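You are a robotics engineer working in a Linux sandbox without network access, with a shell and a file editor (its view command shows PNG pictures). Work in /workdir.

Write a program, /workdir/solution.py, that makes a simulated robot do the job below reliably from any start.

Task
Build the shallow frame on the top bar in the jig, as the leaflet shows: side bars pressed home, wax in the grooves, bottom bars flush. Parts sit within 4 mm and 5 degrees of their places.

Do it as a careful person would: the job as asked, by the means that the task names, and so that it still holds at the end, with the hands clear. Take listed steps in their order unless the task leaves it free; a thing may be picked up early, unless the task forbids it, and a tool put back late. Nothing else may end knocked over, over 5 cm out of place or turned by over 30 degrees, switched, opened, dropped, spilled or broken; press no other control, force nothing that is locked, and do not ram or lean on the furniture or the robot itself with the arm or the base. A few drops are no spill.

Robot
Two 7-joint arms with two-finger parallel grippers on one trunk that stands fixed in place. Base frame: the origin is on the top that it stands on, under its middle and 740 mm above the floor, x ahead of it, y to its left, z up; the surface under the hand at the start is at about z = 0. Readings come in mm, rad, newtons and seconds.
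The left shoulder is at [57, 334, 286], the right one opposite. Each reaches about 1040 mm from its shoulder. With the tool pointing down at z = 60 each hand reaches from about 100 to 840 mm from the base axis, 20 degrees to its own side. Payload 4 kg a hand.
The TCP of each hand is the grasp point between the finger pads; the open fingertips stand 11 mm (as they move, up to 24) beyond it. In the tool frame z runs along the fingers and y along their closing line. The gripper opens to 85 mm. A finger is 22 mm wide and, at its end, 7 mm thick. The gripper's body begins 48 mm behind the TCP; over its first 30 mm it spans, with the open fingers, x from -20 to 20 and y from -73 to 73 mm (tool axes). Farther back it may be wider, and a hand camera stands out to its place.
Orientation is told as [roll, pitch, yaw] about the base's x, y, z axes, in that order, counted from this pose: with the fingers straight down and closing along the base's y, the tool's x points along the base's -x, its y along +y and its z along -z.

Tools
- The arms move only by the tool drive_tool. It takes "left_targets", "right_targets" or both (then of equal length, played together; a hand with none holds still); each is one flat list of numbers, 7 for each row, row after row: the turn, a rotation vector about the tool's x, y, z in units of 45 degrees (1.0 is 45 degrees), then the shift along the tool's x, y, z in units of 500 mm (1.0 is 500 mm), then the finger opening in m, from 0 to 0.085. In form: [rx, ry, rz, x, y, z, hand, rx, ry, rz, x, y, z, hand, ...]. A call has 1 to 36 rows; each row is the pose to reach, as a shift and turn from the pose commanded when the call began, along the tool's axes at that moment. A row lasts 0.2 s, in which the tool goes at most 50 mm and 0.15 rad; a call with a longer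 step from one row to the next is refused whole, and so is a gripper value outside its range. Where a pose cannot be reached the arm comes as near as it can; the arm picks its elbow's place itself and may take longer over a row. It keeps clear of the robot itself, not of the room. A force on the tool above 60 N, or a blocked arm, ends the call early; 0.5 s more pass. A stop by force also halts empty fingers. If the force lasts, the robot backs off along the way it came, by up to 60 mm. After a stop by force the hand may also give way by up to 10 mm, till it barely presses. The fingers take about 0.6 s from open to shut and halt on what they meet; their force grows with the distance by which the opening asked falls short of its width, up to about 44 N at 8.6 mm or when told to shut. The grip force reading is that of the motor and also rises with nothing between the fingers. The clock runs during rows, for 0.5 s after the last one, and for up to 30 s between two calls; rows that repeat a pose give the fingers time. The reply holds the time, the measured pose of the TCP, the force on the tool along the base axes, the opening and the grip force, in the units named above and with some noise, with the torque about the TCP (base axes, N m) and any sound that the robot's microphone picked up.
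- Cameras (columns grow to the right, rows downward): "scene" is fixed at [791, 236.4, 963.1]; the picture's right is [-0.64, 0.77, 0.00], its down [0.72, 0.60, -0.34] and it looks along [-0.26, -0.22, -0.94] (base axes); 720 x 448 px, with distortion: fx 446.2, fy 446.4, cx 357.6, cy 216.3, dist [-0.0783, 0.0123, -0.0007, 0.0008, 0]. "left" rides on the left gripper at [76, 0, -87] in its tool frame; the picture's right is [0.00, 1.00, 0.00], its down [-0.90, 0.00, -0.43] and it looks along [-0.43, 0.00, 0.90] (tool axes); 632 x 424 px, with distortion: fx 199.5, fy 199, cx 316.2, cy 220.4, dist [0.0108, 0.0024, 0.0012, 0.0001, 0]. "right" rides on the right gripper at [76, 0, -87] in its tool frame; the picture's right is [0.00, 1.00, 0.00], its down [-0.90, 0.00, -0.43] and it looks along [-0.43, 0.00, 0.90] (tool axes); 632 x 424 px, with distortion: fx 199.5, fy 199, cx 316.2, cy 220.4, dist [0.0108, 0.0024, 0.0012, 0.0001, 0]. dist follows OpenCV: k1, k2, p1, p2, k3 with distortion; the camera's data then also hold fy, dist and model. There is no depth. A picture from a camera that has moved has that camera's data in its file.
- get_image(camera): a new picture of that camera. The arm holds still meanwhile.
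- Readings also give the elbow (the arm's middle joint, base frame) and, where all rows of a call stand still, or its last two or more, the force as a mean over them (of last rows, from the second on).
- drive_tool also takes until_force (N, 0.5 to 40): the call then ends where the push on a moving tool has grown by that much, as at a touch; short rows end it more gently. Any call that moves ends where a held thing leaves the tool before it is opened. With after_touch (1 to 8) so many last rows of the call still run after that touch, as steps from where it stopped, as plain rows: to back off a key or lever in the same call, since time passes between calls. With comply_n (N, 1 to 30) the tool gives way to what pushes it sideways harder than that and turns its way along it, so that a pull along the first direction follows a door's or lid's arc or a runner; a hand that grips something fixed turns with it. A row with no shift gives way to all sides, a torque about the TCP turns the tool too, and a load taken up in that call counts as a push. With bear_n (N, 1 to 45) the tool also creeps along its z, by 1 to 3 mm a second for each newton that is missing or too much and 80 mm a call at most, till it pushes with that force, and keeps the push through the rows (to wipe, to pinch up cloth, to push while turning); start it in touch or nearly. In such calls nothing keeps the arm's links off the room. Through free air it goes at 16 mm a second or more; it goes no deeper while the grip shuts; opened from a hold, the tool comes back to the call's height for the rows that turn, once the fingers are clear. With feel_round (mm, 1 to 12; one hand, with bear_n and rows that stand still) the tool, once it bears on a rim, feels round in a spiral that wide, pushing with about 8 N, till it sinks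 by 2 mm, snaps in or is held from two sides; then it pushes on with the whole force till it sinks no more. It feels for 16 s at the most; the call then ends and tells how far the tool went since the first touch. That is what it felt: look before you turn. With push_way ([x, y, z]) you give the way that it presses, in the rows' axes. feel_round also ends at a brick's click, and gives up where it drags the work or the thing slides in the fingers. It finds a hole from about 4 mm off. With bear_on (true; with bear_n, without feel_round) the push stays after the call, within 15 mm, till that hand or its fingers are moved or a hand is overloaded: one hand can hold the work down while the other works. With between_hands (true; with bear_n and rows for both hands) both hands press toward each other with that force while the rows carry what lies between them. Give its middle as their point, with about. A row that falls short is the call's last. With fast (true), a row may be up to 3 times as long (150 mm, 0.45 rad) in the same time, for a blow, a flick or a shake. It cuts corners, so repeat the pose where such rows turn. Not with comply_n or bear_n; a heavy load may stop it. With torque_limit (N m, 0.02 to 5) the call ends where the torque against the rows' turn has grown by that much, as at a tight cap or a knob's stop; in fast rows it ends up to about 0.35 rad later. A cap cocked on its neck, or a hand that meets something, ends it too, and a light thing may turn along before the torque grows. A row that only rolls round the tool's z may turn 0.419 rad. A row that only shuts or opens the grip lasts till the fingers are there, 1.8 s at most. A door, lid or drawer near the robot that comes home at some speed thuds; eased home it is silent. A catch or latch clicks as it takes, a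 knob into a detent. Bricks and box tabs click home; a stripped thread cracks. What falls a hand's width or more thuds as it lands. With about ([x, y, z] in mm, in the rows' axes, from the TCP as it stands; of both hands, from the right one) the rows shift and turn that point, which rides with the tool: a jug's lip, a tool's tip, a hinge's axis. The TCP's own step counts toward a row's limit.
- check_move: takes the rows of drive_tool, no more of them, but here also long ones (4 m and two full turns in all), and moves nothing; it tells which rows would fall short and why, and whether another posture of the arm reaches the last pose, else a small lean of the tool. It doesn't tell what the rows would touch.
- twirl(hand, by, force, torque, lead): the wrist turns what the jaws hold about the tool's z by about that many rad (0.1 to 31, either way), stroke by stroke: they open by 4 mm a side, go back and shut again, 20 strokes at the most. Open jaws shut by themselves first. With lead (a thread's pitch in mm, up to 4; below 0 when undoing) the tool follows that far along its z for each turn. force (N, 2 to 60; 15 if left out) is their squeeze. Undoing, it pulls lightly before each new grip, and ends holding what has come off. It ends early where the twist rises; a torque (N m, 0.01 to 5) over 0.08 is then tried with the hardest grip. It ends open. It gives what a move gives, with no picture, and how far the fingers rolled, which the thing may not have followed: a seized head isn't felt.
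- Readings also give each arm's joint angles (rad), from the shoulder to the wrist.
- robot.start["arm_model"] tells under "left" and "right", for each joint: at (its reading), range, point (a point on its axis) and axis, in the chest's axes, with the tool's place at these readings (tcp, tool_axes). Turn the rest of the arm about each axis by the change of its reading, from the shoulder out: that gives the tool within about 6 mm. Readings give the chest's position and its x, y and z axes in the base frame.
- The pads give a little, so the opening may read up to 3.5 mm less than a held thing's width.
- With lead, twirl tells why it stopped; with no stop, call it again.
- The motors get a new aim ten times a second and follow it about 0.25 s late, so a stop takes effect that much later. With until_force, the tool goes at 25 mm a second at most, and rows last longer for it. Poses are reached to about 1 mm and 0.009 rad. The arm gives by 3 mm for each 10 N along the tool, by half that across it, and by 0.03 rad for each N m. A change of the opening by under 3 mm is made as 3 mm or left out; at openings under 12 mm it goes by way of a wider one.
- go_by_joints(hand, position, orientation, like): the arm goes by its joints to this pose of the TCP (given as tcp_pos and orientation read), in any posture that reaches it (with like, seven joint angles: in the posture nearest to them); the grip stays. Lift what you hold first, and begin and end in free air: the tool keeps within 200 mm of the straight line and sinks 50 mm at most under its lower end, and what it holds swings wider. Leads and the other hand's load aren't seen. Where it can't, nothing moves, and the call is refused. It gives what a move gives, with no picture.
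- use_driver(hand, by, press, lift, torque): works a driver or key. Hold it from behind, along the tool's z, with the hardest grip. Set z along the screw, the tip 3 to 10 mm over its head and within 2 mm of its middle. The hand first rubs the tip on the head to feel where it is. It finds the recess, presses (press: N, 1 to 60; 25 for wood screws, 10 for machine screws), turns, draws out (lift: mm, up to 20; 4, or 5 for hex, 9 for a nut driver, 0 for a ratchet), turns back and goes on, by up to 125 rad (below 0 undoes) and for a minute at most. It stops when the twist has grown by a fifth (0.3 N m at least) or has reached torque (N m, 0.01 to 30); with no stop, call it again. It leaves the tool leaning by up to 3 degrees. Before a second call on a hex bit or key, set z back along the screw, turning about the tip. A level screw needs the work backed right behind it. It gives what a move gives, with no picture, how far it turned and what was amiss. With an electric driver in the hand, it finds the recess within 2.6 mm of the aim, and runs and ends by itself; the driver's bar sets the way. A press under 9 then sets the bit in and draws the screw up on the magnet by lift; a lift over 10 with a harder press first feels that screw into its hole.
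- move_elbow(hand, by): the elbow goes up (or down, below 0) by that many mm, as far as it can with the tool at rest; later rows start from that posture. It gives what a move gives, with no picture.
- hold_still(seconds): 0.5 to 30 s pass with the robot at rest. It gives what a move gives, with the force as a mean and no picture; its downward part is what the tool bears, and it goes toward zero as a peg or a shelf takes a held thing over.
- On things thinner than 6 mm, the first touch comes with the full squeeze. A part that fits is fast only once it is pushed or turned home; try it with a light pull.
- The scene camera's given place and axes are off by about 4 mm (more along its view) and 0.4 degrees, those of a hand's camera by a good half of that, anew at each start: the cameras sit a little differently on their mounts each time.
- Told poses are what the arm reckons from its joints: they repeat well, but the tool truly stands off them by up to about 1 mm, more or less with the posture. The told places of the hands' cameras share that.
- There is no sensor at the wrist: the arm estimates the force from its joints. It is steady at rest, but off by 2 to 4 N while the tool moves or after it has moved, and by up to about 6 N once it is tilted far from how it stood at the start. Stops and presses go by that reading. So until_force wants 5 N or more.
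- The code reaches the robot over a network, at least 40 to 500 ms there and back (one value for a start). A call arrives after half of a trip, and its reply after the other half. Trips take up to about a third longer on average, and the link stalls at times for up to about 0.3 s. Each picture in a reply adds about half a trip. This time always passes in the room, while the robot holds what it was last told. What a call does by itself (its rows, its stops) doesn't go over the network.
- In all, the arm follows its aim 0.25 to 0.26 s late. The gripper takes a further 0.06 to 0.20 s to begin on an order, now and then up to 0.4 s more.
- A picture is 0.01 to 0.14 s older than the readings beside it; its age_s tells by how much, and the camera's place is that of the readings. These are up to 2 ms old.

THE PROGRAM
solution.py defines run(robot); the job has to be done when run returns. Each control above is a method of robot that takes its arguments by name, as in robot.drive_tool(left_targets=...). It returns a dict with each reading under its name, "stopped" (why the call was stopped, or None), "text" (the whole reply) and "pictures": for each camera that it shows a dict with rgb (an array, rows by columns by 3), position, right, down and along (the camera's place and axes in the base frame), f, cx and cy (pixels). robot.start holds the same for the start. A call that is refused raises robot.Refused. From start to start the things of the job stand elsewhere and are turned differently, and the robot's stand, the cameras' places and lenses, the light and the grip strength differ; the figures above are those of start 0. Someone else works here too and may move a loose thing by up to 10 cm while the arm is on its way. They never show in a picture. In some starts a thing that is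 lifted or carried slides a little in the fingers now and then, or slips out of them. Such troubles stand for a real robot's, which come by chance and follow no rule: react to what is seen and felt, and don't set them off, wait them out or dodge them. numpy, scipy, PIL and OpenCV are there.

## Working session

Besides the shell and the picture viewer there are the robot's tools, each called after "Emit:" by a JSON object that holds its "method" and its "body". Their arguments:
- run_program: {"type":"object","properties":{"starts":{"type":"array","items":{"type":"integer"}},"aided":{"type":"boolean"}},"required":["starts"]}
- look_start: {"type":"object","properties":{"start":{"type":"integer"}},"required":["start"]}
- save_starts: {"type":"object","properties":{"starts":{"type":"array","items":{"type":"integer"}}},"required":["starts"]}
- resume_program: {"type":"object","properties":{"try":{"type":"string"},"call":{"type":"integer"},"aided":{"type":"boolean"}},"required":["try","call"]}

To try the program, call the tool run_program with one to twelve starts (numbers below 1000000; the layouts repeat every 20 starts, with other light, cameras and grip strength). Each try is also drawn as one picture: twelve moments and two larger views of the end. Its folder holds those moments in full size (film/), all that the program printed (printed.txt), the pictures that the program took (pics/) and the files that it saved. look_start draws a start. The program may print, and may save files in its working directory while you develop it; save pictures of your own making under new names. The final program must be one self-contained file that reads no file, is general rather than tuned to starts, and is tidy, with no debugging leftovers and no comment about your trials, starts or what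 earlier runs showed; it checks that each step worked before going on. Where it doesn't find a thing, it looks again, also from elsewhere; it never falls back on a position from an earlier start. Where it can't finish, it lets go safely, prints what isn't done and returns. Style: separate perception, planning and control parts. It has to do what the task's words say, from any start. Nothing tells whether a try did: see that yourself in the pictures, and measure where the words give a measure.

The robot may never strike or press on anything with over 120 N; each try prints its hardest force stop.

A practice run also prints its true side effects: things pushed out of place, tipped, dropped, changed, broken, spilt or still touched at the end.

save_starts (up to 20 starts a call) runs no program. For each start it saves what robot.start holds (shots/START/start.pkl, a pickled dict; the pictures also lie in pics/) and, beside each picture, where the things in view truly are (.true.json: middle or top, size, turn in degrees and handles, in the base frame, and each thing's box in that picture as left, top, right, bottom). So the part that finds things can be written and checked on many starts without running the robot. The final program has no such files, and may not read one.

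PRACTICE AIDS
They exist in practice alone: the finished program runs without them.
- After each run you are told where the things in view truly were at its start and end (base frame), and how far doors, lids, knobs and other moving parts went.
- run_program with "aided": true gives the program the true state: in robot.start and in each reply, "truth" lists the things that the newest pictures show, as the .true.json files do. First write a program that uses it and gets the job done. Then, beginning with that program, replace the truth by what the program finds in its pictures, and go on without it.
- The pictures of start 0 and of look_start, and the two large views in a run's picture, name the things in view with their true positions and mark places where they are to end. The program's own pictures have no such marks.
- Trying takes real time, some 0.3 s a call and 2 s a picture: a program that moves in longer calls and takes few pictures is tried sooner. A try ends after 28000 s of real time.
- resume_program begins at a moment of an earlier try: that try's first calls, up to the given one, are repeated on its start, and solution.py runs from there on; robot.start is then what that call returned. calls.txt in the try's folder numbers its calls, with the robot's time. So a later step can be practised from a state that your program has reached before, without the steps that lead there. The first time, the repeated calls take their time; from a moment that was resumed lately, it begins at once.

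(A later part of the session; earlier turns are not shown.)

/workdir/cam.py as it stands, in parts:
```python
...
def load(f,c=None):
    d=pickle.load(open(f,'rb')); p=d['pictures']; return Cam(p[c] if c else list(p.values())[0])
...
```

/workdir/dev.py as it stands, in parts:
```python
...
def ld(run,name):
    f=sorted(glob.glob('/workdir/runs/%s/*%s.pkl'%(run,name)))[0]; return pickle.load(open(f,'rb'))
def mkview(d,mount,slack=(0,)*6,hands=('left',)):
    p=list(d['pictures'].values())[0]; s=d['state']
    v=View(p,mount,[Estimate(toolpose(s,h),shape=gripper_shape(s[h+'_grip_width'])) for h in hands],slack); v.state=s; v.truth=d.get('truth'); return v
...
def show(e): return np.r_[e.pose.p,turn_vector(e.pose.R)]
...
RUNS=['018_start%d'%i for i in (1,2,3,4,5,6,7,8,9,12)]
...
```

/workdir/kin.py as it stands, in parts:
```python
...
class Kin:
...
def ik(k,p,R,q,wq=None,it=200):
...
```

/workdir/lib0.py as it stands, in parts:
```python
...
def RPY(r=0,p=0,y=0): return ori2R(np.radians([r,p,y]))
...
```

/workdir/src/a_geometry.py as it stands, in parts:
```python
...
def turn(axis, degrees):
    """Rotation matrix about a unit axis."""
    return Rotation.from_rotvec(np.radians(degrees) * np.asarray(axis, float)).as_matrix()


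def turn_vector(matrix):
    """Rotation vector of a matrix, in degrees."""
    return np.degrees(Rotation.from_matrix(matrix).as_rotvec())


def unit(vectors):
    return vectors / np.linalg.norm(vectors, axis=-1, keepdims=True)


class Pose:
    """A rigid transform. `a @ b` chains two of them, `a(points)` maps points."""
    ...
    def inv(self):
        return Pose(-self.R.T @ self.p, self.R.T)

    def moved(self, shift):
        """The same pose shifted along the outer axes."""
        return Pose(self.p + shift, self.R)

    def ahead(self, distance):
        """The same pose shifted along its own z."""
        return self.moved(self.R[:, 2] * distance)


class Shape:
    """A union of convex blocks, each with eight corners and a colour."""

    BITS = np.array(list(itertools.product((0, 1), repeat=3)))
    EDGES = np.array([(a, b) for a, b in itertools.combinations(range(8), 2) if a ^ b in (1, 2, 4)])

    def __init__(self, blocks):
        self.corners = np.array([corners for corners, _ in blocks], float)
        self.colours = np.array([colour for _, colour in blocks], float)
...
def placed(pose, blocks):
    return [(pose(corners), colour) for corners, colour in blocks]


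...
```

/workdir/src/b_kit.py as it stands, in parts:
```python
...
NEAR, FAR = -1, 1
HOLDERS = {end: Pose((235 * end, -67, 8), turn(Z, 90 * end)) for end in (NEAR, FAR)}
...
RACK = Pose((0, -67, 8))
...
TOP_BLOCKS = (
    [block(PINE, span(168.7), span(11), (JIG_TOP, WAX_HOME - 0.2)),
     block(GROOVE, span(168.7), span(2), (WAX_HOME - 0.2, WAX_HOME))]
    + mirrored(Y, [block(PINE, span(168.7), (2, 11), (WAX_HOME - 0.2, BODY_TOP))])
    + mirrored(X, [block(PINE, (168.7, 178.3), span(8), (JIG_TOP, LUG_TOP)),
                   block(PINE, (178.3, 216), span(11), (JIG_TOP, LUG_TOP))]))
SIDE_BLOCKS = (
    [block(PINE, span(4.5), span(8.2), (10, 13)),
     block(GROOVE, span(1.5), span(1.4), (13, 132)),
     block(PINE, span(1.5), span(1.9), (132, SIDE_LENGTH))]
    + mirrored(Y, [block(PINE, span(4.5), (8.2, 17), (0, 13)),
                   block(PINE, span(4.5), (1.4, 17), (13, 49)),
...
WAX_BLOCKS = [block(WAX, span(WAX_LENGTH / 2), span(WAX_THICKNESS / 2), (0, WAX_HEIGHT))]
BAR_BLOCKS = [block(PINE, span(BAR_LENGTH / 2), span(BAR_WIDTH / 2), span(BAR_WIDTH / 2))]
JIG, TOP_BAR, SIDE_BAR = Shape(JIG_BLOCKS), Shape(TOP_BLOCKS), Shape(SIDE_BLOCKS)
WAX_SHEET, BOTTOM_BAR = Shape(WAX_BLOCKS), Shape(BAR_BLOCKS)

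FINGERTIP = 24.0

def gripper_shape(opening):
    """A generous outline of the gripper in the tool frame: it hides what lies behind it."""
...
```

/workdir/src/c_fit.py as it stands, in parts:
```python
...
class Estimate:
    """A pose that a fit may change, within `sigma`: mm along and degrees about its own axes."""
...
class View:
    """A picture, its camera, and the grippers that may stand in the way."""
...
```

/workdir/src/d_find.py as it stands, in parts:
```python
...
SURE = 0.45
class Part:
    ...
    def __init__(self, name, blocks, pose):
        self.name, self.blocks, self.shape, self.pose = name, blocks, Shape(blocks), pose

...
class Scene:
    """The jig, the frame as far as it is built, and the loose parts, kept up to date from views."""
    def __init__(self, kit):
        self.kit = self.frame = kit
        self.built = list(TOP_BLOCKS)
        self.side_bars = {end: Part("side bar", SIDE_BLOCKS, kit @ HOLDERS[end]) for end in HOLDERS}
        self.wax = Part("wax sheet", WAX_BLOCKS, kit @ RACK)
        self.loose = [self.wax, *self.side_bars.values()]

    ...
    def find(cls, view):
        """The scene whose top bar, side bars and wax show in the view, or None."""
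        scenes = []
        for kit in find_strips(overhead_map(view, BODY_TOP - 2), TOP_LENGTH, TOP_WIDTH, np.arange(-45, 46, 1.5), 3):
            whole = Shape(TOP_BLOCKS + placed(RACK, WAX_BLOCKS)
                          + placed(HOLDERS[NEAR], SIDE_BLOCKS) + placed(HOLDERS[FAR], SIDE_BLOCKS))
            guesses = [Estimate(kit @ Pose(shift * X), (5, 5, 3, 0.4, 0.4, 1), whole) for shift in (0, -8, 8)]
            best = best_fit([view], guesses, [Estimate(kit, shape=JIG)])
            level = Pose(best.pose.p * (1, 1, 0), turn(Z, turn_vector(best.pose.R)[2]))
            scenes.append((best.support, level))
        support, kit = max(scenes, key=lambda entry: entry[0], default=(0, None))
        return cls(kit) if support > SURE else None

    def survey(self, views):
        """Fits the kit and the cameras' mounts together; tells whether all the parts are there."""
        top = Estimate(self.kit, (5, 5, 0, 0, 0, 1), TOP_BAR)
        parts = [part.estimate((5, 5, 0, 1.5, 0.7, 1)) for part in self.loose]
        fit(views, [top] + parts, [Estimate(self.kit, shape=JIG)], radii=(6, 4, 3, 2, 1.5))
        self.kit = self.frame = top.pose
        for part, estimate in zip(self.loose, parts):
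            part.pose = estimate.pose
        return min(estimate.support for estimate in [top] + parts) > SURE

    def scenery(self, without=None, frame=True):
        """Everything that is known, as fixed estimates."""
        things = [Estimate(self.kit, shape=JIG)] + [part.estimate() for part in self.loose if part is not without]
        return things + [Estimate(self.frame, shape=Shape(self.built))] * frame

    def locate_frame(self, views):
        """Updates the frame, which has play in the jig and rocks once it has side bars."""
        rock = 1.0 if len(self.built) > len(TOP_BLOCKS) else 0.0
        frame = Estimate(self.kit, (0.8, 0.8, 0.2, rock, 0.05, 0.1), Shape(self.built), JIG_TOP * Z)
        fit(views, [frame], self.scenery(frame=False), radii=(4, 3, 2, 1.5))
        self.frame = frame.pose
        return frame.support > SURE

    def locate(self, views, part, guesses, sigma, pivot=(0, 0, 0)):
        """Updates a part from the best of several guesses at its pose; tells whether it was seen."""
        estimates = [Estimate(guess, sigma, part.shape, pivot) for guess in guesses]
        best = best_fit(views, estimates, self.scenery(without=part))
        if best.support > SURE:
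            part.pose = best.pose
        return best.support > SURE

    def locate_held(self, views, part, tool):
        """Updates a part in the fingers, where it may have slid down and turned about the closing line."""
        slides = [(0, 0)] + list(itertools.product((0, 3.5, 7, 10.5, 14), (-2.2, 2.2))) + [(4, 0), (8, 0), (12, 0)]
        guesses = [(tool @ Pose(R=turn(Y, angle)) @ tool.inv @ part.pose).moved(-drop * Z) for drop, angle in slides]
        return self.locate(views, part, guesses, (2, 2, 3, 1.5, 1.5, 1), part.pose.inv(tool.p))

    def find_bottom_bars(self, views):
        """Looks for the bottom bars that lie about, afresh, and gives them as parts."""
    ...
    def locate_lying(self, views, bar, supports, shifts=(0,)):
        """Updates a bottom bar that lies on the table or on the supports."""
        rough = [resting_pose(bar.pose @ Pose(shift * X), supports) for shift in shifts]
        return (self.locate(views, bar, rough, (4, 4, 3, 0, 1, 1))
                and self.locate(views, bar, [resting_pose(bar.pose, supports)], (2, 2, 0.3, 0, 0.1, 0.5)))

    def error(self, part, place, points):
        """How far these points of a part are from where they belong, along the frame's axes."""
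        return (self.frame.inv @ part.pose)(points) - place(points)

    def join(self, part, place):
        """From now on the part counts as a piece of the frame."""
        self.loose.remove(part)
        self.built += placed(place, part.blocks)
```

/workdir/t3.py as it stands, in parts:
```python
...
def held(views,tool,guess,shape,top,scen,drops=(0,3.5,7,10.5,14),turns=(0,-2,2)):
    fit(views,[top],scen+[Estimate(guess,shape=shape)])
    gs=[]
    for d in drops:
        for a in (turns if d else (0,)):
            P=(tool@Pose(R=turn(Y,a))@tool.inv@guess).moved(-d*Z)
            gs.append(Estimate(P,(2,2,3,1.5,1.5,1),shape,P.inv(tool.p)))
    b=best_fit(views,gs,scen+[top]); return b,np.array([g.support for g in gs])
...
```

```bash
cd /workdir && python - <<'E'
s=open('src/b_kit.py').read()
s=s.replace("WAX_SHEET, BOTTOM_BAR = Shape(WAX_BLOCKS), Shape(BAR_BLOCKS)","WAX_SHEET, BOTTOM_BAR = Shape(WAX_BLOCKS), Shape(BAR_BLOCKS)\nLAID_OUT = Shape(TOP_BLOCKS + placed(RACK, WAX_BLOCKS)\n                 + placed(HOLDERS[NEAR], SIDE_BLOCKS) + placed(HOLDERS[FAR], SIDE_BLOCKS))")
open('src/b_kit.py','w').write(s)
s=open('src/d_find.py').read()
s=s.replace('''            whole = Shape(TOP_BLOCKS + placed(RACK, WAX_BLOCKS)
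                          + placed(HOLDERS[NEAR], SIDE_BLOCKS) + placed(HOLDERS[FAR], SIDE_BLOCKS))
''','').replace("(5, 5, 3, 0.4, 0.4, 1), whole)","(5, 5, 3, 0.4, 0.4, 1), LAID_OUT)")
a=s.index("    def survey"); b=s.index("    def scenery")
s=s[:a]+'''    def survey(self, views):
        """Fits the kit and the cameras' mounts together; tells whether all the parts are there."""
        mounts, jig, fits = [view.mount for view in views], Estimate(self.kit, shape=JIG), []
        for shift in (0 * X, 4 * (X + Y), 4 * (X - Y), -4 * (X + Y), -4 * (X - Y)):
            for estimate in mounts + [view.slack for view in views]:
                estimate.delta = np.zeros(6)
            whole = Estimate(self.kit.moved(shift), (6, 6, 0, 0, 0, 1), LAID_OUT)
            fit(views, [whole], [jig], radii=(8, 5, 3, 2))
            fits.append((whole, [mount.delta for mount in mounts]))
        whole, deltas = max(fits, key=lambda entry: entry[0].support)
        for view, delta in zip(views, deltas):
            view.mount.delta, view.slack.delta = delta, np.zeros(6)
        self.__init__(whole.pose)
        top = Estimate(self.kit, (3, 3, 0, 0, 0, 0.5), TOP_BAR)
        parts = [part.estimate((2, 2, 0, 1.5, 0.7, 1)) for part in self.loose]
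        fit(views, [top] + parts, [Estimate(self.kit, shape=JIG)], radii=(4, 3, 2, 1.5))
        self.kit = self.frame = top.pose
        for part, estimate in zip(self.loose, parts):
            part.pose = estimate.pose
        self.supports = [estimate.support for estimate in [top] + parts]
        return min(estimate.support for estimate in [top] + parts) > SURE

'''+s[b:]
open('src/d_find.py','w').write(s)
E
cat > t4.py <<'E'
from dev import *
for run in RUNS:
    mount=Estimate(Pose(),(2,2,2,.3,.3,.3))
    vs=[mkview(ld(run,n),mount,(.3,.3,.3,.02,.02,.02)) for n in ('over','vfar','vmid','vnear','pre1')]
    s=Scene.find(vs[0]); k=s.kit.p.copy(); t=time.time(); ok=s.survey(vs)
    print(run[4:],k[:2],s.kit.p[:2],ok,'%.1fs'%(time.time()-t),np.array(s.supports),show(mount))
E
python t4.py
```

```text
start1 [580.49  27.95] [579.66  31.31] True 2.5s [0.84 0.95 0.75 0.84] [ 1.89 -0.78 -1.81 -0.07  0.17 -0.41]
start2 [579.58  29.77] [580.25  32.65] True 3.0s [0.84 0.89 0.83 0.83] [ 0.26  2.81 -3.5  -0.12  0.22 -0.03]
start3 [574.85  32.77] [579.49  31.84] True 3.6s [0.85 0.94 0.86 0.87] [ 0.84  3.29  1.92 -0.12 -0.21 -0.33]
start4 [581.3   31.85] [580.07  32.12] True 4.5s [0.87 0.95 0.76 0.83] [-0.04  1.51 -1.51  0.12 -0.06  0.25]
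start5 [583.68  29.38] [580.28  31.71] True 3.3s [0.86 0.96 0.73 0.84] [ 0.01 -0.67 -2.7   0.1   0.2  -0.07]
start6 [579.57  28.08] [580.43  31.84] True 5.5s [0.86 0.97 0.91 0.91] [ 1.24 -0.7   0.53 -0.08  0.23 -0.28]
start7 [581.84  29.78] [579.56  32.  ] True 2.6s [0.83 0.82 0.78 0.69] [ 0.99 -1.65 -1.79 -0.07  0.09 -0.05]
start8 [575.65  28.46] [580.04  32.8 ] True 2.8s [0.83 0.95 0.72 0.82] [ 1.78  2.02  2.32 -0.14  0.2   0.11]
start9 [576.95  29.79] [578.87  32.21] True 2.3s [0.85 0.97 0.78 0.88] [ 1.66  2.12 -2.06 -0.18  0.02  0.12]
start12 [478.42  30.24] [480.48  32.47] True 2.7s [0.85 0.94 0.73 0.84] [ 0.69  1.99  0.05 -0.01  0.3   0.04]
```

```bash
cd /workdir && cat kin.py | head -60; cp runs/021_start12/obs.png v/a.png
```

```text
import numpy as np, pickle
from scipy.spatial.transform import Rotation as Rot
from lib0 import *
def rotm(a,t):
    K=np.array([[0,-a[2],a[1]],[a[2],0,-a[0]],[-a[1],a[0],0]])
    return np.eye(3)+np.sin(t)*K+(1-np.cos(t))*K@K
class Kin:
    def __init__(s,start,hand):
        m=start['arm_model'][hand]; c=np.array(start['chest position'])
        s.q0=np.array(m['at']); s.lim=np.array(m['range']); s.pt=np.array(m['point'])+c; s.ax=np.array(m['axis'],float)
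        s.ax/=np.linalg.norm(s.ax,axis=1)[:,None]
        s.tcp=np.array(m['tcp'])+c; s.R=np.array(m['tool_axes']).T
        s.R=Rot.from_matrix(s.R).as_matrix()
    def fk(s,q):
        R=np.eye(3); t=np.zeros(3); P=[];A=[]
        for i in range(7):
            p=R@s.pt[i]+t; a=R@s.ax[i]; P.append(p);A.append(a)
            Q=rotm(a,q[i]-s.q0[i]); R=Q@R; t=Q@(t-p)+p
        return R@s.tcp+t,R@s.R,np.array(P),np.array(A)
if __name__=='__main__':
    d=pickle.load(open('shots/0/start.pkl','rb'))
    np.set_printoptions(precision=2,suppress=True)
    for h in ['left','right']:
        k=Kin(d,h); p,R,P,A=k.fk(np.zeros(7)); print(p,R,P,A,sep='\n')

def ik(k,p,R,q,wq=None,it=200):
    q=np.array(q,float)
    for i in range(it):
        P,Rm,pts,A=k.fk(q)
        e=np.r_[p-P,300*Rot.from_matrix(R@Rm.T).as_rotvec()]
        if np.linalg.norm(e)<0.05: break
        J=np.vstack([np.cross(A,P-pts).T,300*A.T])
        dq=J.T@np.linalg.solve(J@J.T+100*np.eye(6),e); dq*=min(1,0.2/np.abs(dq).max())
        q=np.clip(q+dq,k.lim[:,0],k.lim[:,1])
    return q,np.linalg.norm(e),pts

def sweep(k,p,R,q0):
    out=[]
    lim=k.lim.copy(); k.lim=k.lim*0+np.array([-9,9])
    q,e,pts=ik(k,p,R,q0)
    for sgn in (1,-1):
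        qq=q.copy(); prev=None
        for i in range(60):
            P,Rm,pts,A=k.fk(qq); J=np.vstack([np.cross(A,P-pts).T,300*A.T]); n=np.linalg.svd(J)[2][-1]
            if prev is None: n*=sgn*np.sign(n[2])
            elif n@prev<0: n=-n
            prev=n; qq,e,pts=ik(k,p,R,qq+0.1*n); out.append((sgn*(i+1),qq.copy(),pts[3].copy(),e))
    k.lim=lim
    return sorted(out,key=lambda t:t[0])
```

View /workdir/runs/021_start12/obs.png

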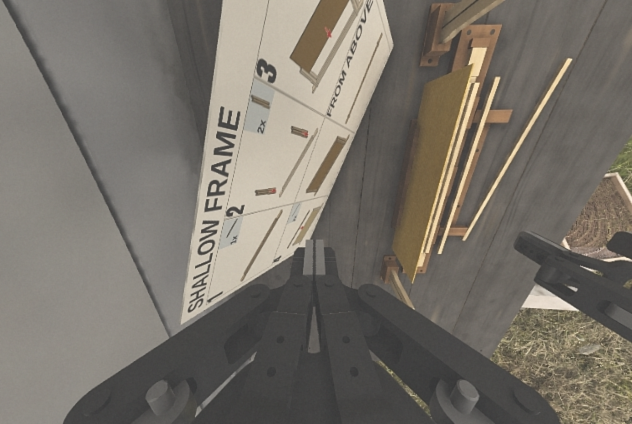

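```bash
cd /workdir && cat > t5.py <<'E'
from kin import *
np.set_printoptions(precision=2,suppress=True,linewidth=150)
d=pickle.load(open('shots/12/start.pkl','rb')); k=Kin(d,'right'); print(k.lim.T)
q0=np.array([-0.051,0.262,-0.408,1.471,0.103,1.431,2.78])
def view(p,R,pts):
    c=p+R@[76,0,-87]; ax=R@np.array([[0,1,0],[-.9,0,-.43],[-.43,0,.9]]).T; l=(pts-c)@ax
    return np.c_[316+199*l[:,0]/l[:,2],220+199*l[:,1]/l[:,2]].round().astype(int).tolist()
for x0 in (480,580):
  pts=np.array([[x0-216,32,24],[x0+216,32,24],[x0-172,54,175],[x0+172,54,175],[x0-172,54,299],[x0+172,54,299]])
  for dx,y,z,o in ((-25,-225,340,(0,0,0)),(-45,-215,350,(15,5,0)),(-45,-210,350,(20,5,10)),(-45,-210,350,(20,5,20)),(-45,-200,350,(25,5,15))):
    p=np.array([x0+dx,y,z]); R=RPY(*o); q,e,P=ik(k,p,R,q0); print(x0,o,q,round(e,1),P[3].round(),view(p,R,pts))
print([ (pickle.load(open('shots/%d/start.pkl'%n,'rb'))['right_joint angles']) for n in range(20)])
E
python t5.py
```

```text
[[-3.05 -2.2  -3.05  0.03 -3.05 -2.04 -3.05]
 [ 3.05  2.2   3.05  2.53  3.05  2.04  3.05]]
480 (0, 0, 0) [-0.05  0.26 -0.41  1.47  0.1   1.43  2.78] 0.0 [ 166. -341.  693.] [[479, 44], [418, 265], [599, 45], [477, 299], [972, -60], [555, 383]]
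480 (15, 5, 0) [-0.23  0.25 -0.41  1.49 -0.18  1.46  2.98] 0.0 [ 157. -359.  694.] [[390, 89], [374, 269], [463, 98], [423, 291], [593, 67], [485, 345]]
480 (20, 5, 10) [-0.5   0.36 -0.78  1.46 -0.11  1.48  3.05] 0.0 [ 181. -404.  682.] [[379, 114], [344, 282], [441, 133], [389, 306], [543, 126], [441, 361]]
480 (20, 5, 20) [-0.57  0.48 -1.03  1.4   0.05  1.55  3.05] 0.0 [ 214. -440.  662.] [[383, 138], [326, 295], [439, 165], [369, 325], [532, 173], [414, 387]]
480 (25, 5, 15) [-0.61  0.46 -0.98  1.44 -0.06  1.49  3.05] 0.0 [ 204. -440.  665.] [[361, 125], [322, 288], [418, 147], [366, 312], [506, 147], [414, 365]]
580 (0, 0, 0) [-0.    0.5  -0.38  1.12  0.18  1.55  2.8 ] 0.0 [ 261. -336.  655.] [[479, 44], [418, 265], [599, 45], [477, 299], [972, -60], [555, 383]]
580 (15, 5, 0) [-0.15  0.5  -0.4   1.14 -0.09  1.57  2.93] 0.0 [ 255. -366.  657.] [[390, 89], [374, 269], [463, 98], [423, 291], [593, 67], [485, 345]]
580 (20, 5, 10) [-0.25  0.57 -0.56  1.09 -0.07  1.62  3.05] 0.0 [ 275. -391.  643.] [[379, 114], [344, 282], [441, 133], [389, 306], [543, 126], [441, 361]]
580 (20, 5, 20) [-0.33  0.69 -0.88  1.01  0.16  1.71  3.05] 0.0 [ 307. -423.  614.] [[383, 138], [326, 295], [439, 165], [369, 325], [532, 173], [414, 387]]
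580 (25, 5, 15) [-0.34  0.65 -0.78  1.06 -0.    1.64  3.05] 0.0 [ 295. -422.  622.] [[361, 125], [322, 288], [418, 147], [366, 312], [506, 147], [414, 365]]
[[-0.26, 0.284, -0.833, 1.576, 0.215, 1.374, 2.545], [0.005, 0.361, -0.621, 1.604, 0.22, 1.248, 2.477], [0.01, 0.367, -0.625, 1.6, 0.223, 1.246, 2.466], [-0.346, 0.346, -1.026, 1.515, 0.295, 1.445, 2.45], [0.01, 0.394, -0.656, 1.592, 0.25, 1.241, 2.429], [0.094, 0.375, -0.599, 1.433, 0.211, 1.398, 2.445], [-0.045, 0.34, -0.696, 1.501, 0.22, 1.381, 2.475], [0.037, 0.407, -0.641, 1.59, 0.255, 1.232, 2.417], [-0.344, 0.565, -0.876, 1.426, 0.436, 1.351, 2.592], [-0.328, 0.539, -0.915, 1.527, 0.438, 1.292, 2.501], [-0.01, 0.347, -0.696, 1.4, 0.222, 1.473, 2.464], [0.042, 0.297, -0.564, 1.4, 0.157, 1.491, 2.543], [-0.047, 0.358, -0.71, 1.524, 0.234, 1.346, 2.452], [0.01, 0.382, -0.684, 1.492, 0.244, 1.354, 2.428], [0.073, 0.314, -0.557, 1.386, 0.164, 1.489, 2.522], [-0.365, 0.483, -0.946, 1.428, 0.391, 1.426, 2.559], [0.047, 0.37, -0.627, 1.492, 0.22, 1.349, 2.452], [-0.054, 0.332, -0.7, 1.485, 0.213, 1.403, 2.487], [-0.323, 0.564, -0.977, 1.47, 0.471, 1.356, 2.459], [-0.332, 0.265, -0.885, 1.567, 0.206, 1.405, 2.571]]
```

```bash
cd /workdir && cat > src/e_plan.py <<'E'


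# ======================================================================
# Planning: tool poses for looking, gripping and carrying
# ======================================================================
# The left arm builds; the right one only lends its camera, from the side.

DOWN = np.diag([-1.0, 1.0, -1.0])


def hand(point, yaw=0, tilt=0, lean=0):
    """A tool pose with the fingers down, tilted away from the camera's side and leant toward -y."""
    return Pose(point, turn(Z, yaw) @ turn(Y, -tilt) @ turn(X, -lean) @ DOWN)


# With the wrist flipped like this, every pose of the job lies within the joints' ranges.
WORK_POSTURE = (-0.15, 0.45, -1.33, 1.5, -2.44, -1.46, -1.19)
SAFE_HEIGHT = 370.0
OVERVIEWS = (hand((400, 100, 380), tilt=15), hand((330, 40, 400), tilt=10), hand((520, 170, 400), tilt=15))

# Places to look from, in the kit's frame.
OBSERVER = hand((-45, -247, 345), lean=-12)
SURVEY = (hand((170, -30, 230), tilt=30), hand((-60, 0, 230)), hand((-200, -10, 230), yaw=-90, tilt=25))
ABOVE_FRAME = hand((-40, 0, 310))
BAR_SEARCH = (hand((-30, 170, 330)), hand((-30, 50, 330)), hand((60, 110, 380), tilt=10), hand((-130, 110, 380)))


class Grip:
    """How a part is taken: the tool's pose on it, the opening before, and the part's width there."""

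    def __init__(self, pose, opening, width):
        self.pose, self.opening, self.width = pose, opening, width


# Each side bar goes to the other end, so that a quarter turn of the hand lines it up with its neck.
SIDE_GRIPS = {NEAR: Grip(hand((0, 0, 110), tilt=25), 50, SIDE_WIDTH),
              FAR: Grip(hand((0, 0, 118), yaw=-90, tilt=35), 30, SIDE_THICKNESS)}
WAX_GRIP = Grip(hand((0, 0, WAX_HEIGHT - 22)), 20, WAX_THICKNESS)
BAR_GRIP = Grip(hand((0, 0, BAR_WIDTH / 2 + FINGERTIP - 6.5)), 18, BAR_WIDTH)

# Places of a held part, in the kit's frame, where both cameras see it against a dark ground.
SIDE_HOVERS = {end: NECKS[end].moved((0, 22, 34)) for end in NECKS}
WAX_HOVER = Pose((-20, 22, FRAME_TOP + 22))
BAR_HOVER = Pose((-20, 60, FRAME_TOP + 26))

KNUCKLE_REACH, KNUCKLE_HEIGHT, KNUCKLE_GAP = 66.0, 84.0, 7.0
CLEAR_OF_FRAME = KNUCKLE_REACH + KNUCKLE_GAP


def side_bar_route(source):
    """Places of a side bar from over its holder to the other end, clear of the wax and the first bar."""
    start, hover = HOLDERS[source], SIDE_HOVERS[-source]
    if source == NEAR:
        return [start.moved(62 * Z), Pose((start.p[0], 22, 70), start.R), hover.moved(22 * Z)]
    return [start.moved(62 * Z), start.moved((-20, 0, 172)), Pose((60, 0, 180), start.R),
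            hover.moved((40, 0, 132)), hover.moved(40 * Z)]


def rake_poses(bar):
    """Leaning tool poses that straddle a bottom bar beside the frame and draw it out (kit's frame)."""
    along = np.copysign(50, bar.p[0]) - bar.p[0]
    top = bar((along, 0, BAR_WIDTH / 2))
    leans = np.arange(0, 31)
    room = top[1] + KNUCKLE_HEIGHT * np.sin(np.radians(leans)) - KNUCKLE_REACH * np.cos(np.radians(leans))
    lean = np.interp(KNUCKLE_GAP + 2, room, leans)
    straddle = hand(top - BAR_WIDTH / 2 * Z, yaw=turn_vector(bar.R)[2], lean=lean).ahead(4 - FINGERTIP)
    drawn = hand((straddle.p[0], straddle.p[1] + CLEAR_OF_FRAME + 11 - top[1], straddle.p[2]), lean=lean)
    return straddle, drawn


def prong_press_pose(end):
    """Tool pose with the fingertips just over the prongs of a side bar (frame's axes)."""
    tilt = 20 if end == FAR else 0
    pose = hand((0, 0, 0), tilt=tilt)
    return pose.moved((NECK_X * end, 0, FRAME_TOP + 9) - pose((11 if tilt else 0, 0, FINGERTIP)))
E
cat > src/f_control.py <<'E'


# ======================================================================
# Control: arms and cameras
# ======================================================================

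ROW_SHIFT, ROW_TURN, MAX_ROWS = 45.0, 7.5, 36


class Failure(Exception):
    """A step did not work and could not be put right."""


class Arm:
    """One arm: its last readings, the pose it was last told, and the moves made of rows."""

    def __init__(self, robot, side):
        self.robot, self.side = robot, side
        self._read(robot.start)
        self.aim, self.gap = self.pose, min(self.opening, 85.0)

    def _read(self, reply):
        angles = reply[self.side + "_orientation"]
        self.pose = Pose(reply[self.side + "_tcp_pos"], Rotation.from_euler("xyz", angles).as_matrix() @ DOWN)
        self.force = np.array(reply[self.side + "_contact_force"], float)
        self.moment = np.array(reply[self.side + "_moment"], float)
        self.opening = reply[self.side + "_grip_width"]
        self.snapped = "snap" in reply.get("text", "")

    def _drive(self, poses, **options):
        """Plays poses as rows; gives the reason if the call was cut short."""
        rows = []
        for pose in poses:
            step = self.aim.inv @ pose
            rows += [*(turn_vector(step.R) / 45), *(step.p / 500), self.gap / 1000]
        reply = self.robot.drive_tool(**{self.side + "_targets": [float(value) for value in rows]}, **options)
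        self._read(reply)
        stopped = reply["stopped"]
        if not stopped:
            self.aim = poses[-1]
        elif "row's line" in stopped:
            way = poses[-1].p - self.aim.p
            self.aim = between(self.aim, poses[-1], np.clip((self.pose.p - self.aim.p) @ way / (way @ way), 0, 1))
        else:
            self.aim = self.pose
        return stopped

    def _rows(self, waypoints, step):
        poses, start = [], self.aim
        for goal in waypoints:
            way = start.inv @ goal
            count = int(max(np.linalg.norm(way.p) / step, np.linalg.norm(turn_vector(way.R)) / ROW_TURN)) + 1
            poses += [between(start, goal, (i + 1) / count) for i in range(count)]
            start = goal
        return poses

    def go(self, *waypoints, step=ROW_SHIFT):
        """Moves through free air. A part that leaves the fingers ends the move."""
        poses = self._rows(waypoints, step)
        for first in range(0, len(poses), MAX_ROWS):
            stopped = self._drive(poses[first:first + MAX_ROWS])
            if stopped and "left the tool" in stopped:
                raise Slipped()
            if stopped:
                raise Failure("the %s arm was stopped: %s" % (self.side, stopped))
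        if np.linalg.norm(self.pose.p - self.aim.p) > 12:
            raise Failure("the %s arm cannot reach %s" % (self.side, self.aim.p.round()))

    def feel(self, goal, force=6, step=4):
        """Moves slowly toward a pose; tells whether it met something on the way."""
        stopped = self._drive(self._rows([goal], step)[:MAX_ROWS], until_force=force)
        if stopped and "left the tool" in stopped:
            raise Slipped()
        return bool(stopped)

    def press(self, limit):
        """Pushes down in small steps, without straying sideways, till something snaps or the limit is reached."""
        start, rest, drift, aim = self.pose.p, self.force, np.zeros(3), self.aim
        for _ in range(22):
            aim = aim.moved(drift - 3 * Z)
            stopped = self._drive([aim, aim])
            push, way = self.force - rest, self.pose.p - start
            if self.snapped or stopped or push[2] > limit or abs(way).max() > 4:
                break
            stray = (way - 0.2 * push) * (1, 1, 0)
            aim, drift = aim.moved(-0.7 * stray), drift - 0.3 * stray
        snapped = self.snapped
        self._drive(self._rows([Pose(self.pose.p, self.aim.R)], ROW_SHIFT))
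        return snapped or self.snapped

    def set_gap(self, gap):
        self.gap = gap
        self._drive([self.aim] * 2)

    def rise(self, height):
        """Goes straight up to this height, if it is lower."""
        if self.aim.p[2] < height:
            self.go(Pose((*self.aim.p[:2], height), self.aim.R))

    def take_posture(self, pose, joints):
        angles = Rotation.from_matrix(pose.R @ DOWN).as_euler("xyz")
        self._read(self.robot.go_by_joints(hand=self.side, position=pose.p.tolist(),
                                           orientation=angles.tolist(), like=list(joints)))
        self.aim = pose

    def raise_elbow(self, by):
        self._read(self.robot.move_elbow(hand=self.side, by=by))


class Slipped(Exception):
    """The held part has left the fingers."""


class Cameras:
    """Takes views, and keeps for each hand's camera how it really sits on its mount."""

    SLACK = {"left": (0.5,) * 3 + (0.03,) * 3, "right": (0.1,) * 3 + (0.01,) * 3}

    def __init__(self, robot, arms):
        self.robot, self.arms = robot, arms
        self.mounts = {name: Estimate(Pose(), (2, 2, 2, 0.3, 0.3, 0.3)) for name in self.SLACK}

    def fix_mounts(self):
        self.mounts = {name: Estimate(mount.pose) for name, mount in self.mounts.items()}

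    def look(self, name="left"):
        picture = self.robot.get_image(camera=name)["pictures"][name]
        grippers = [Estimate(arm.pose, shape=gripper_shape(arm.opening)) for arm in self.arms]
        return View(picture, self.mounts[name], grippers, self.SLACK[name])

    def look_both(self):
        return [self.look("left"), self.look("right")]
E
python - <<'E'
s=open('/workdir/src/a_geometry.py').read()
s=s.replace('''class Shape:''','''def between(a, b, share):
    """The pose that lies this share of the way from a to b."""
    way = turn_vector(a.R.T @ b.R) * share
    return Pose(a.p + share * (b.p - a.p), a.R @ Rotation.from_rotvec(np.radians(way)).as_matrix())


class Shape:''')
open('/workdir/src/a_geometry.py','w').write(s)
E
cat > src/g_job.py <<'E'


# ======================================================================
# The job
# ======================================================================

NUDGES = ((0, 0), (0, 0), (0.6, 0), (-0.6, 0), (0, 1), (0, -1), (1.2, 0), (-1.2, 0))
BAR_ENDS = np.array([(-NECK_X, 0, 0), (NECK_X, 0, 0)])
WAX_CORNERS = np.array([(-WAX_LENGTH / 2, 0, 0), (WAX_LENGTH / 2, 0, 0)])


class Job:
    """The steps of the leaflet, each with its check."""

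    def __init__(self, robot):
        self.arm, self.observer = Arm(robot, "left"), Arm(robot, "right")
        self.cameras = Cameras(robot, (self.arm, self.observer))
        self.scene = self.held = self.in_hand = self.taken_from = None

    # ---- Getting ready

    def prepare(self):
        """Brings both arms into their postures and measures where everything stands."""
        self.observer.raise_elbow(80)
        self.observer.gap = 0
        self.observer.rise(SAFE_HEIGHT)
        self.arm.rise(SAFE_HEIGHT)
        self.arm.take_posture(OVERVIEWS[0], WORK_POSTURE)
        for overview in OVERVIEWS:
            self.arm.rise(SAFE_HEIGHT)
            self.arm.go(overview)
            views = [self.cameras.look()]
            self.scene = Scene.find(views[0])
            if self.scene and self.survey(views):
                return
        raise Failure("the jig with its parts was not found")

    def survey(self, views):
        self.observer.go(self.scene.kit @ OBSERVER)
        views.append(self.cameras.look("right"))
        for station in SURVEY:
            self.arm.go(self.scene.kit @ station)
            views.append(self.cameras.look())
        if not self.scene.survey(views):
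            return False
        self.cameras.fix_mounts()
        self.scene.find_bottom_bars(views[:1])
        return True

    # ---- Handling a part

    def take(self, part, place, grip):
        """Grips a part that stands at this place; tells whether it is between the fingers."""
        grasp = place @ grip.pose
        self.arm.go(grasp.ahead(-38))
        if not self.arm.feel(grasp, step=5) or np.linalg.norm(self.arm.pose.p - grasp.p) < 2:
            self.arm.set_gap(0)
            if max(grip.width - 4, 0.5) < self.arm.opening < grip.width + 3:
                self.held, self.taken_from = part, place
                self.in_hand = grip.pose.inv
                return True
            self.arm.set_gap(grip.opening)
        self.arm.go(grasp.ahead(-70))
        return False

    def take_standing(self, part, upright, grip):
        """Takes a part from its holder, after a last look at it."""
        self.arm.gap = grip.opening
        for _ in range(3):
            approach = (Pose(part.pose.p, upright) @ grip.pose).ahead(-70)
            self.arm.go(approach.moved(40 * Z), approach)
            guesses = [part.pose.moved(shift) for shift in (0 * X, 4 * X, -4 * X, 4 * Y, -4 * Y)]
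            if self.scene.locate(self.cameras.look_both(), part, guesses, (1, 1, 0.2, 1, 0.5, 0.5)):
                height = grip.pose.p[2] * Z
                if self.take(part, Pose(part.pose(height) - height, upright), grip):
                    return
        raise Failure("the %s could not be taken" % part.name)

    def tool_for(self, place):
        """The tool pose that brings the held part to a place."""
        return place @ self.in_hand.inv

    def tool_at(self, point):
        """The tool pose that shifts the held part's origin to a point and leaves its turn alone."""
        return Pose(point - self.arm.pose.R @ self.in_hand.p, self.arm.aim.R)

    def carry(self, *places, step=ROW_SHIFT):
        self.arm.go(*map(self.tool_for, places), step=step)
        if self.arm.opening < 0.3:
            raise Slipped()

    def measure_held(self, hover):
        """Shows the held part to both cameras and finds out how it sits in the fingers."""
        for aside in (0, 12, 24):
            self.carry(self.scene.kit @ hover.moved((0, aside, aside / 2)))
            views = self.cameras.look_both()
            self.held.pose = self.arm.pose @ self.in_hand
            if self.scene.locate_frame(views) and self.scene.locate_held(views, self.held, self.arm.pose):
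                self.in_hand = self.arm.pose.inv @ self.held.pose
                return
        raise Failure("the %s was not seen in the fingers" % self.held.name)

    def line_up(self, place):
        """Carries the held part to a place. The wrist turns in coarse steps, so it may try again."""
        self.carry(place)
        for _ in range(3):
            if abs(turn_vector(self.arm.pose.R @ self.arm.aim.R.T)[2]) < 0.13:
                return
            self.carry(place @ Pose(Z, turn(unit(X + Z), 1.6)), place)

    def held_height(self):
        """The height of the held part's origin over the table, if it has not moved in the fingers."""
        return self.scene.frame.inv(self.arm.pose(self.in_hand.p))[2]

    def let_go(self, opening, clearance):
        """Opens the fingers and draws them straight back."""
        self.held.pose, self.held = self.arm.pose @ self.in_hand, None
        self.arm.set_gap(opening)
        self.arm.go(self.arm.aim.ahead(-clearance))

    def put_back(self):
        """Sets a part that cannot be fitted down where it came from."""
        above = self.scene.kit.p[2] + FRAME_TOP + 25
        here = self.arm.aim @ self.in_hand
        self.carry(Pose((*here.p[:2], above), here.R), Pose((*self.taken_from.p[:2], above), self.taken_from.R),
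                   self.taken_from.moved(45 * Z))
        self.arm.feel(self.tool_for(self.taken_from))
        self.let_go(self.arm.opening + 12, 60)

    # ---- Side bars

    def fit_side_bar(self, source):
        part, grip, end = self.scene.side_bars[source], SIDE_GRIPS[source], -source
        self.take_standing(part, self.scene.kit.R @ HOLDERS[source].R, grip)
        self.carry(self.taken_from.moved(35 * Z), step=15)
        self.carry(*(self.scene.kit @ place for place in side_bar_route(source)))
        if not any(self.enter_neck(end, nudge) for nudge in NUDGES):
            raise Failure("the side bar does not go onto its neck")
        snapped = self.arm.snapped or self.arm.press(23)
        self.let_go(grip.opening, 60)
        seated = self.side_bar_seated(part, end)
        for _ in range(2):
            if snapped and seated:
                break
            snapped = self.press_prongs(end) or snapped
            seated = self.side_bar_seated(part, end)
        if not seated:
            raise Failure("the side bar is not home")
        self.scene.join(part, NECKS[end])
        self.arm.rise(260)

    def enter_neck(self, end, nudge):
        """Lowers the fork just outside the top bar's shoulder, leans it on that, and slides it down."""
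        self.measure_held(SIDE_HOVERS[end])
        neck = self.scene.frame @ NECKS[end] @ Pose((*nudge, 0))
        self.carry(neck @ Pose((1.5 * end, 0, 32)))
        if not self.arm.feel(self.tool_at(neck((1.5 * end, 0, 13.5)))):
            self.arm.go(self.tool_at(neck((-0.5 * end, 0, 13.5))))
            self.arm.feel(self.tool_at(neck((-0.3 * end, 0, -3))))
            if self.arm.snapped or self.held_height() < JIG_TOP + 4.5:
                return True
        self.arm.go(self.arm.aim.moved((JIG_TOP + 36 - self.held_height()) * Z), step=15)
        return False

    def side_bar_seated(self, part, end):
        views = self.cameras.look_both()
        home = self.scene.frame @ NECKS[end]
        guesses = [home @ Pose(rise * Z, turn(X, lean)) for rise in (0, 5) for lean in (0, -2, 2)]
        if not self.scene.locate(views, part, guesses, (0.7, 0.7, 2, 2, 1, 1)):
            raise Failure("the side bar does not stand on its neck")
        foot, top = self.scene.error(part, NECKS[end], [(0, 0, 0), (0, 0, SIDE_LENGTH)])
        return abs(foot).max() < 2.5 and abs(top[0]) < 3

    def press_prongs(self, end):
        """Presses a side bar home with the fingertips, harder than a grip on it can."""
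        over = self.scene.frame @ prong_press_pose(end)
        self.arm.rise(260)
        self.arm.gap = 17
        self.arm.go(over.moved(60 * Z), over)
        snapped = self.arm.feel(over.moved(-14 * Z), step=3) and (self.arm.snapped or self.arm.press(50))
        self.arm.gap = 50
        self.arm.go(over.moved(10 * Z), (self.scene.frame @ NECKS[end] @ SIDE_GRIPS[-end].pose).ahead(-100))
        return snapped

    # ---- Wax

    def fit_wax(self):
        wax = self.scene.wax
        for _ in range(3):
            self.take_standing(wax, self.scene.kit.R, WAX_GRIP)
            self.carry(self.taken_from.moved(35 * Z), step=15)
            self.carry(Pose((*self.taken_from.p[:2], WAX_HOVER.p[2]), self.taken_from.R))
            if not any(self.enter_grooves(nudge) for nudge in NUDGES):
                raise Failure("the wax does not go into the grooves")
            self.lower_wax()
            self.let_go(12, 70)
            if self.wax_home():
                self.scene.join(wax, WAX_PLACE)
                return
        raise Failure("the wax is not home")

    def enter_grooves(self, nudge):
        """Lowers the sheet's corners into the mouths of the grooves and sees whether both went in."""
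        self.measure_held(WAX_HOVER)
        mouth = self.scene.frame @ Pose((*nudge, FRAME_TOP))
        self.line_up(mouth @ Pose(16 * Z))
        touched = self.arm.feel(self.tool_at(mouth(-13 * Z)), force=5)
        views, wax = self.cameras.look_both(), self.held
        wax.pose = self.arm.pose @ self.in_hand
        if not touched and self.scene.locate_held(views, wax, self.arm.pose):
            corners = self.scene.error(wax, Pose(FRAME_TOP * Z), WAX_CORNERS)
            if corners[:, 2].max() < -10.5 and abs(corners[:, 1]).max() < 4:
                self.in_hand = self.arm.pose.inv @ wax.pose
                return True
        self.arm.go(self.arm.aim.moved(40 * Z), step=15)
        return False

    def lower_wax(self):
        """Follows the sheet down the grooves as far as it goes freely."""
        for height in (110, 80, 50, WAX_HOME + 1):
            place = self.scene.frame @ Pose(height * Z)
            if self.arm.feel(self.tool_for(place), force=5, step=5):
                self.arm.go(self.arm.aim.moved(3 * Z))
                return

    def wax_home(self):
        self.arm.go(self.scene.kit @ ABOVE_FRAME)
        views, wax = self.cameras.look_both(), self.scene.wax
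        heights = np.r_[WAX_HOME, np.arange(WAX_HOME + 6, FRAME_TOP, 6)]
        guesses = [self.scene.frame @ Pose(height * Z) for height in heights]
        if not (self.scene.locate_frame(views) and self.scene.locate(views, wax, guesses, (1, 1, 3, 1, 0.5, 0.2))):
            raise Failure("the wax is not seen in the frame")
        return abs(self.scene.error(wax, WAX_PLACE, WAX_CORNERS)).max() < 2.5

    # ---- Bottom bars

    def fit_bottom_bar(self, side):
        for _ in range(8):
            bar = self.take_bottom_bar()
            try:
                self.place_bottom_bar(side)
            except Slipped:
                self.held = None
                self.arm.set_gap(BAR_GRIP.opening)
                self.arm.rise(240)
            if self.settle_bottom_bar(bar, side):
                self.scene.join(bar, SLOTS[side])
                return
        raise Failure("the bottom bar could not be placed")

    def search_bottom_bars(self):
        """The bottom bars that lie on the open side of the frame, the outermost first."""
        views = []
        for station in BAR_SEARCH:
            self.arm.go(self.scene.kit @ station)
            views.append(self.cameras.look())
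            if len(views) > 1:
                bars = self.scene.find_bottom_bars(views[-2:])
                bars = [bar for bar in bars if self.scene.kit.inv(bar.pose.p)[1] > 0]
                if bars:
                    return sorted(bars, key=lambda bar: -self.scene.kit.inv(bar.pose.p)[1]), views[-2:]
        raise Failure("no bottom bar was found within reach")

    def take_bottom_bar(self):
        for _ in range(6):
            self.arm.gap = BAR_GRIP.opening
            bars, views = self.search_bottom_bars()
            bar = bars[0]
            if self.scene.kit.inv(bar.pose.p)[1] < CLEAR_OF_FRAME:
                self.rake_out(bar)
                continue
            self.arm.go((bar.pose @ BAR_GRIP.pose).moved(150 * Z), (bar.pose @ BAR_GRIP.pose).moved(70 * Z))
            close = [self.cameras.look()]
            supports = self.scene.scenery(without=bar)
            if (self.scene.locate_lying(close + views, bar, supports)
                    and self.scene.locate(close, bar, [bar.pose], (0, 1, 0, 0, 0, 0.2))
                    and self.take(bar, bar.pose, BAR_GRIP)):
                return bar
            self.arm.rise(240)
        raise Failure("the bottom bar could not be taken")

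    def rake_out(self, bar):
        """Draws a bar away from the frame, where upright fingers have no room."""
        straddle, drawn = (self.scene.kit @ pose for pose in rake_poses(self.scene.kit.inv @ bar.pose))
        self.arm.go(straddle.ahead(-200), straddle.ahead(-20))
        if self.arm.feel(straddle):
            self.arm.go(self.arm.aim.ahead(-1))
        self.arm.set_gap(13)
        self.arm.feel(drawn.moved((self.arm.aim.p[2] - drawn.p[2]) * Z), force=10, step=5)
        self.arm.set_gap(BAR_GRIP.opening)
        self.arm.go(self.arm.aim.ahead(-30), self.arm.aim.ahead(-30).moved(180 * Z))

    def place_bottom_bar(self, side):
        lifted = self.taken_from.moved(25 * Z)
        self.carry(lifted, step=15)
        self.carry(Pose((*lifted.p[:2], BAR_HOVER.p[2]), self.scene.kit.R))
        self.measure_held(BAR_HOVER)
        slot = self.scene.frame @ SLOTS[side]
        self.line_up(slot @ Pose(22 * Z))
        below = WAX_HOME + WAX_HEIGHT if side < 0 else FRAME_TOP
        lowest = self.tool_at(slot.p)
        room = self.scene.frame.inv(lowest.ahead(FINGERTIP).p)[2] - below - 1.2
        self.arm.feel(lowest.moved(-min(room, 0) * Z), force=5, step=4)
        self.let_go(14, 30)

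    def settle_bottom_bar(self, bar, side):
        """Checks that a bar lies flush in its slots; an end that stands proud is centred till it drops in."""
        for nudge in (0, 0, 0.6, -0.6, 1.2, -1.2):
            self.arm.go(self.scene.kit @ ABOVE_FRAME)
            views = self.cameras.look_both()
            if not self.scene.locate_frame(views):
                raise Failure("the frame has left its place")
            slot = self.scene.frame @ SLOTS[side]
            guesses = [slot @ Pose((0, aside, (near + far) / 2), turn(Y, np.degrees((near - far) / (2 * NECK_X))))
                       for near in (0, 8) for far in (0, 8) for aside in (0, -2, 2)]
            if not self.scene.locate(views, bar, guesses, (3, 1.5, 1.5, 2, 0.5, 0.5)):
                return False
            ends = self.scene.error(bar, SLOTS[side], BAR_ENDS)
            if abs(ends[:, 1:]).max() < 2.5:
                return True
            self.centre_end(slot, NEAR if ends[0, 2] > ends[1, 2] else FAR, nudge)
        raise Failure("the bottom bar does not lie flush")

    def centre_end(self, slot, end, nudge):
        pinch = slot @ hand((145 * end, nudge, BAR_WIDTH / 2 + 1.2 + FINGERTIP))
        self.arm.gap = 24
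        self.arm.go(pinch.moved(60 * Z), pinch.moved(15 * Z))
        if self.arm.feel(pinch, force=5):
            self.arm.go(self.arm.aim.moved(1.5 * Z))
        self.arm.set_gap(0)
        self.arm.set_gap(14)
        self.arm.go(pinch.moved(60 * Z))

    # ---- The whole

    def steps(self):
        return [("finding the parts", self.prepare),
                ("the far side bar", lambda: self.fit_side_bar(NEAR)),
                ("the near side bar", lambda: self.fit_side_bar(FAR)),
                ("the wax", self.fit_wax),
                ("the first bottom bar", lambda: self.fit_bottom_bar(-1)),
                ("the second bottom bar", lambda: self.fit_bottom_bar(1))]

    def withdraw(self):
        """Lets go of what is still held and takes the hand clear."""
        if self.held:
            self.put_back()
        self.arm.rise(330)


def run(robot):
    job = Job(robot)
    steps = job.steps()
    try:
        while steps:
            steps[0][1]()
            del steps[0]
        print("The frame is built.")
    except (Failure, Slipped, robot.Refused) as trouble:
        print("Not done: %s (%s)." % (", ".join(name for name, _ in steps), trouble))
    try:
        job.withdraw()
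    except (Failure, Slipped, robot.Refused) as trouble:
        print("The hand could not withdraw: %s" % trouble)
E
cat > tail.py <<'E'


# ---------------- dev tail
import pickle as _pk, time as _tm, functools as _ft
np.set_printoptions(precision=1,suppress=True,linewidth=170)
VERB=VERBOSE_
class _Rec:
    def __init__(s,r): s.r=r; s.start=r.start; s.Refused=r.Refused; s.state=r.start; s.truth=r.start.get('truth'); s.n=0; s.calls=0; s.tag=''; s.log=open('log.txt','w')
    def say(s,*a,v=1):
        t=' '.join(str(x) for x in ('%.0f#%d'%(s.state['time'],s.calls),)+a); s.log.write(t+'\n'); s.log.flush()
        if v<=VERB: print(t)
    def __getattr__(s,name):
        def f(**kw):
            d=getattr(s.r,name)(**kw); s.calls+=1
            if 'truth' in d: s.truth=d['truth']
            if name=='get_image':
                s.n+=1; _pk.dump(dict(pictures=d['pictures'],state={k:v for k,v in s.state.items() if k not in('pictures','arm_model')},truth=s.truth,tag=s.tag),open('%03d_%s_%s.pkl'%(s.n,s.tag,kw['camera']),'wb'))
            else:
                s.state=d
                ex=[l for l in d['text'].split('\n') if not l.startswith(('time:','left_','right_','chest','left joints allow','right joints allow','stops so far')) and 'as much as was asked' not in l]
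                if ex: s.say('>>',' | '.join(ex)[:200],v=2 if ex==['heard: snap'] else 0)
                s.say('   ',name,d['left_tcp_pos'],np.degrees(d['left_orientation']),'f',d['left_contact_force'],'m',d['left_moment'],'w',d['left_grip_width'],'TOUCH' if d['stopped'] else '',s.tr_near(np.array(d['left_tcp_pos'])) if s.job.held else '',v=3)
            return d
        return f
    def tr_near(s,p,name=None):
        name=name or s.job.held.name.split()[0]
        c=[t for t in s.truth or [] if name in t['name']]
        if not c: return ''
        t=min(c,key=lambda t:np.linalg.norm(np.array(t['centre'])-p)); return '%s y%s t%s z%s'%(t['centre'],t['yaw'],t['tilt'],t['foot_top_z'])
def _wrap(cls,name,fmt=None,v=2,tag=False,vbad=None):
    f=getattr(cls,name)
    @_ft.wraps(f)
    def g(*a,**k):
        if tag: old=REC.tag; REC.tag=name
        t=_tm.process_time()
        try: r=f(*a,**k)
        except Exception as e:
            REC.say(name,'raised',repr(e),v=2); raise
        finally:
            if tag: REC.tag=old
        REC.say(name,'->',r if isinstance(r,(bool,np.bool_)) else '',fmt(r,*a) if fmt else '',v=vbad if vbad is not None and isinstance(r,(bool,np.bool_)) and not r else v); return r
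    setattr(cls,name,g)
_bf=best_fit
def best_fit(views,guesses,scenery):
    b=_bf(views,guesses,scenery); REC.sup=b.support; return b
def _pp(p): return '%s %s'%(p.p.round(1),str(turn_vector(p.R).round(2).tolist()))
_CEN={'side bar':70,'wax sheet':62,'bottom bar':0}
def _part(part,sc):
    c=part.pose([0,0,_CEN[part.name]]); return '%s sup %.2f centre %s rel %s | %s'%(part.name,REC.sup,c,_pp(sc.frame.inv@part.pose),REC.tr_near(c,part.name.split()[0]))
_wrap(Scene,'survey',lambda r,s,v:'%s %s'%(_pp(s.kit),np.round(s.supports,2).tolist()),vbad=0)
_wrap(Scene,'locate_frame',lambda r,s,v:_pp(s.kit.inv@s.frame),vbad=0)
_wrap(Scene,'locate',lambda r,s,v,p,*a:_part(p,s),v=3)
_wrap(Scene,'locate_held',lambda r,s,v,p,*a:_part(p,s),vbad=0)
_wrap(Scene,'find_bottom_bars',lambda r,s,v:[_pp(s.kit.inv@b.pose) for b in r])
_wrap(Arm,'press',vbad=0)
for _n in ('prepare','take_standing','measure_held','search_bottom_bars','take_bottom_bar','place_bottom_bar'): _wrap(Job,_n,tag=True,v=3)
_wrap(Job,'take',lambda r,j,p,*a:'%s w %s'%(p.name,j.arm.opening),vbad=0)
_wrap(Job,'enter_neck',lambda r,j,*a:a,tag=True,vbad=0)
_wrap(Job,'enter_grooves',lambda r,j,*a:a,tag=True,vbad=0)
_wrap(Job,'lower_wax',lambda r,j:'%.1f'%j.held_height())
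_wrap(Job,'side_bar_seated',lambda r,j,p,e:_part(p,j.scene),tag=True,vbad=0)
_wrap(Job,'wax_home',lambda r,j:_part(j.scene.wax,j.scene),tag=True,vbad=0)
_wrap(Job,'settle_bottom_bar',lambda r,j,p,e:_part(p,j.scene),tag=True,vbad=0)
_wrap(Job,'press_prongs',v=0); _wrap(Job,'centre_end',lambda r,j,s,*a:a,v=0); _wrap(Job,'rake_out',v=2)
_ji=Job.__init__
def _init(s,r): REC.job=s; s.held=None; _ji(s,r)
Job.__init__=_init
_run=run
def run(robot):
    global REC; REC=_Rec(robot); _run(REC)
E
cat > mk.sh <<'E'
#!/bin/bash
# mk.sh [verbosity | final]
cd /workdir; cat src/[a-z]_*.py > solution.py
if [ "$1" != final ]; then sed "s/VERBOSE_/${1:-1}/" tail.py >> solution.py; [ -n "$2" ] && cat $2 >> solution.py; fi
python -m py_compile solution.py && echo built
E
chmod +x mk.sh; ./mk.sh 2
```

```text
built
```

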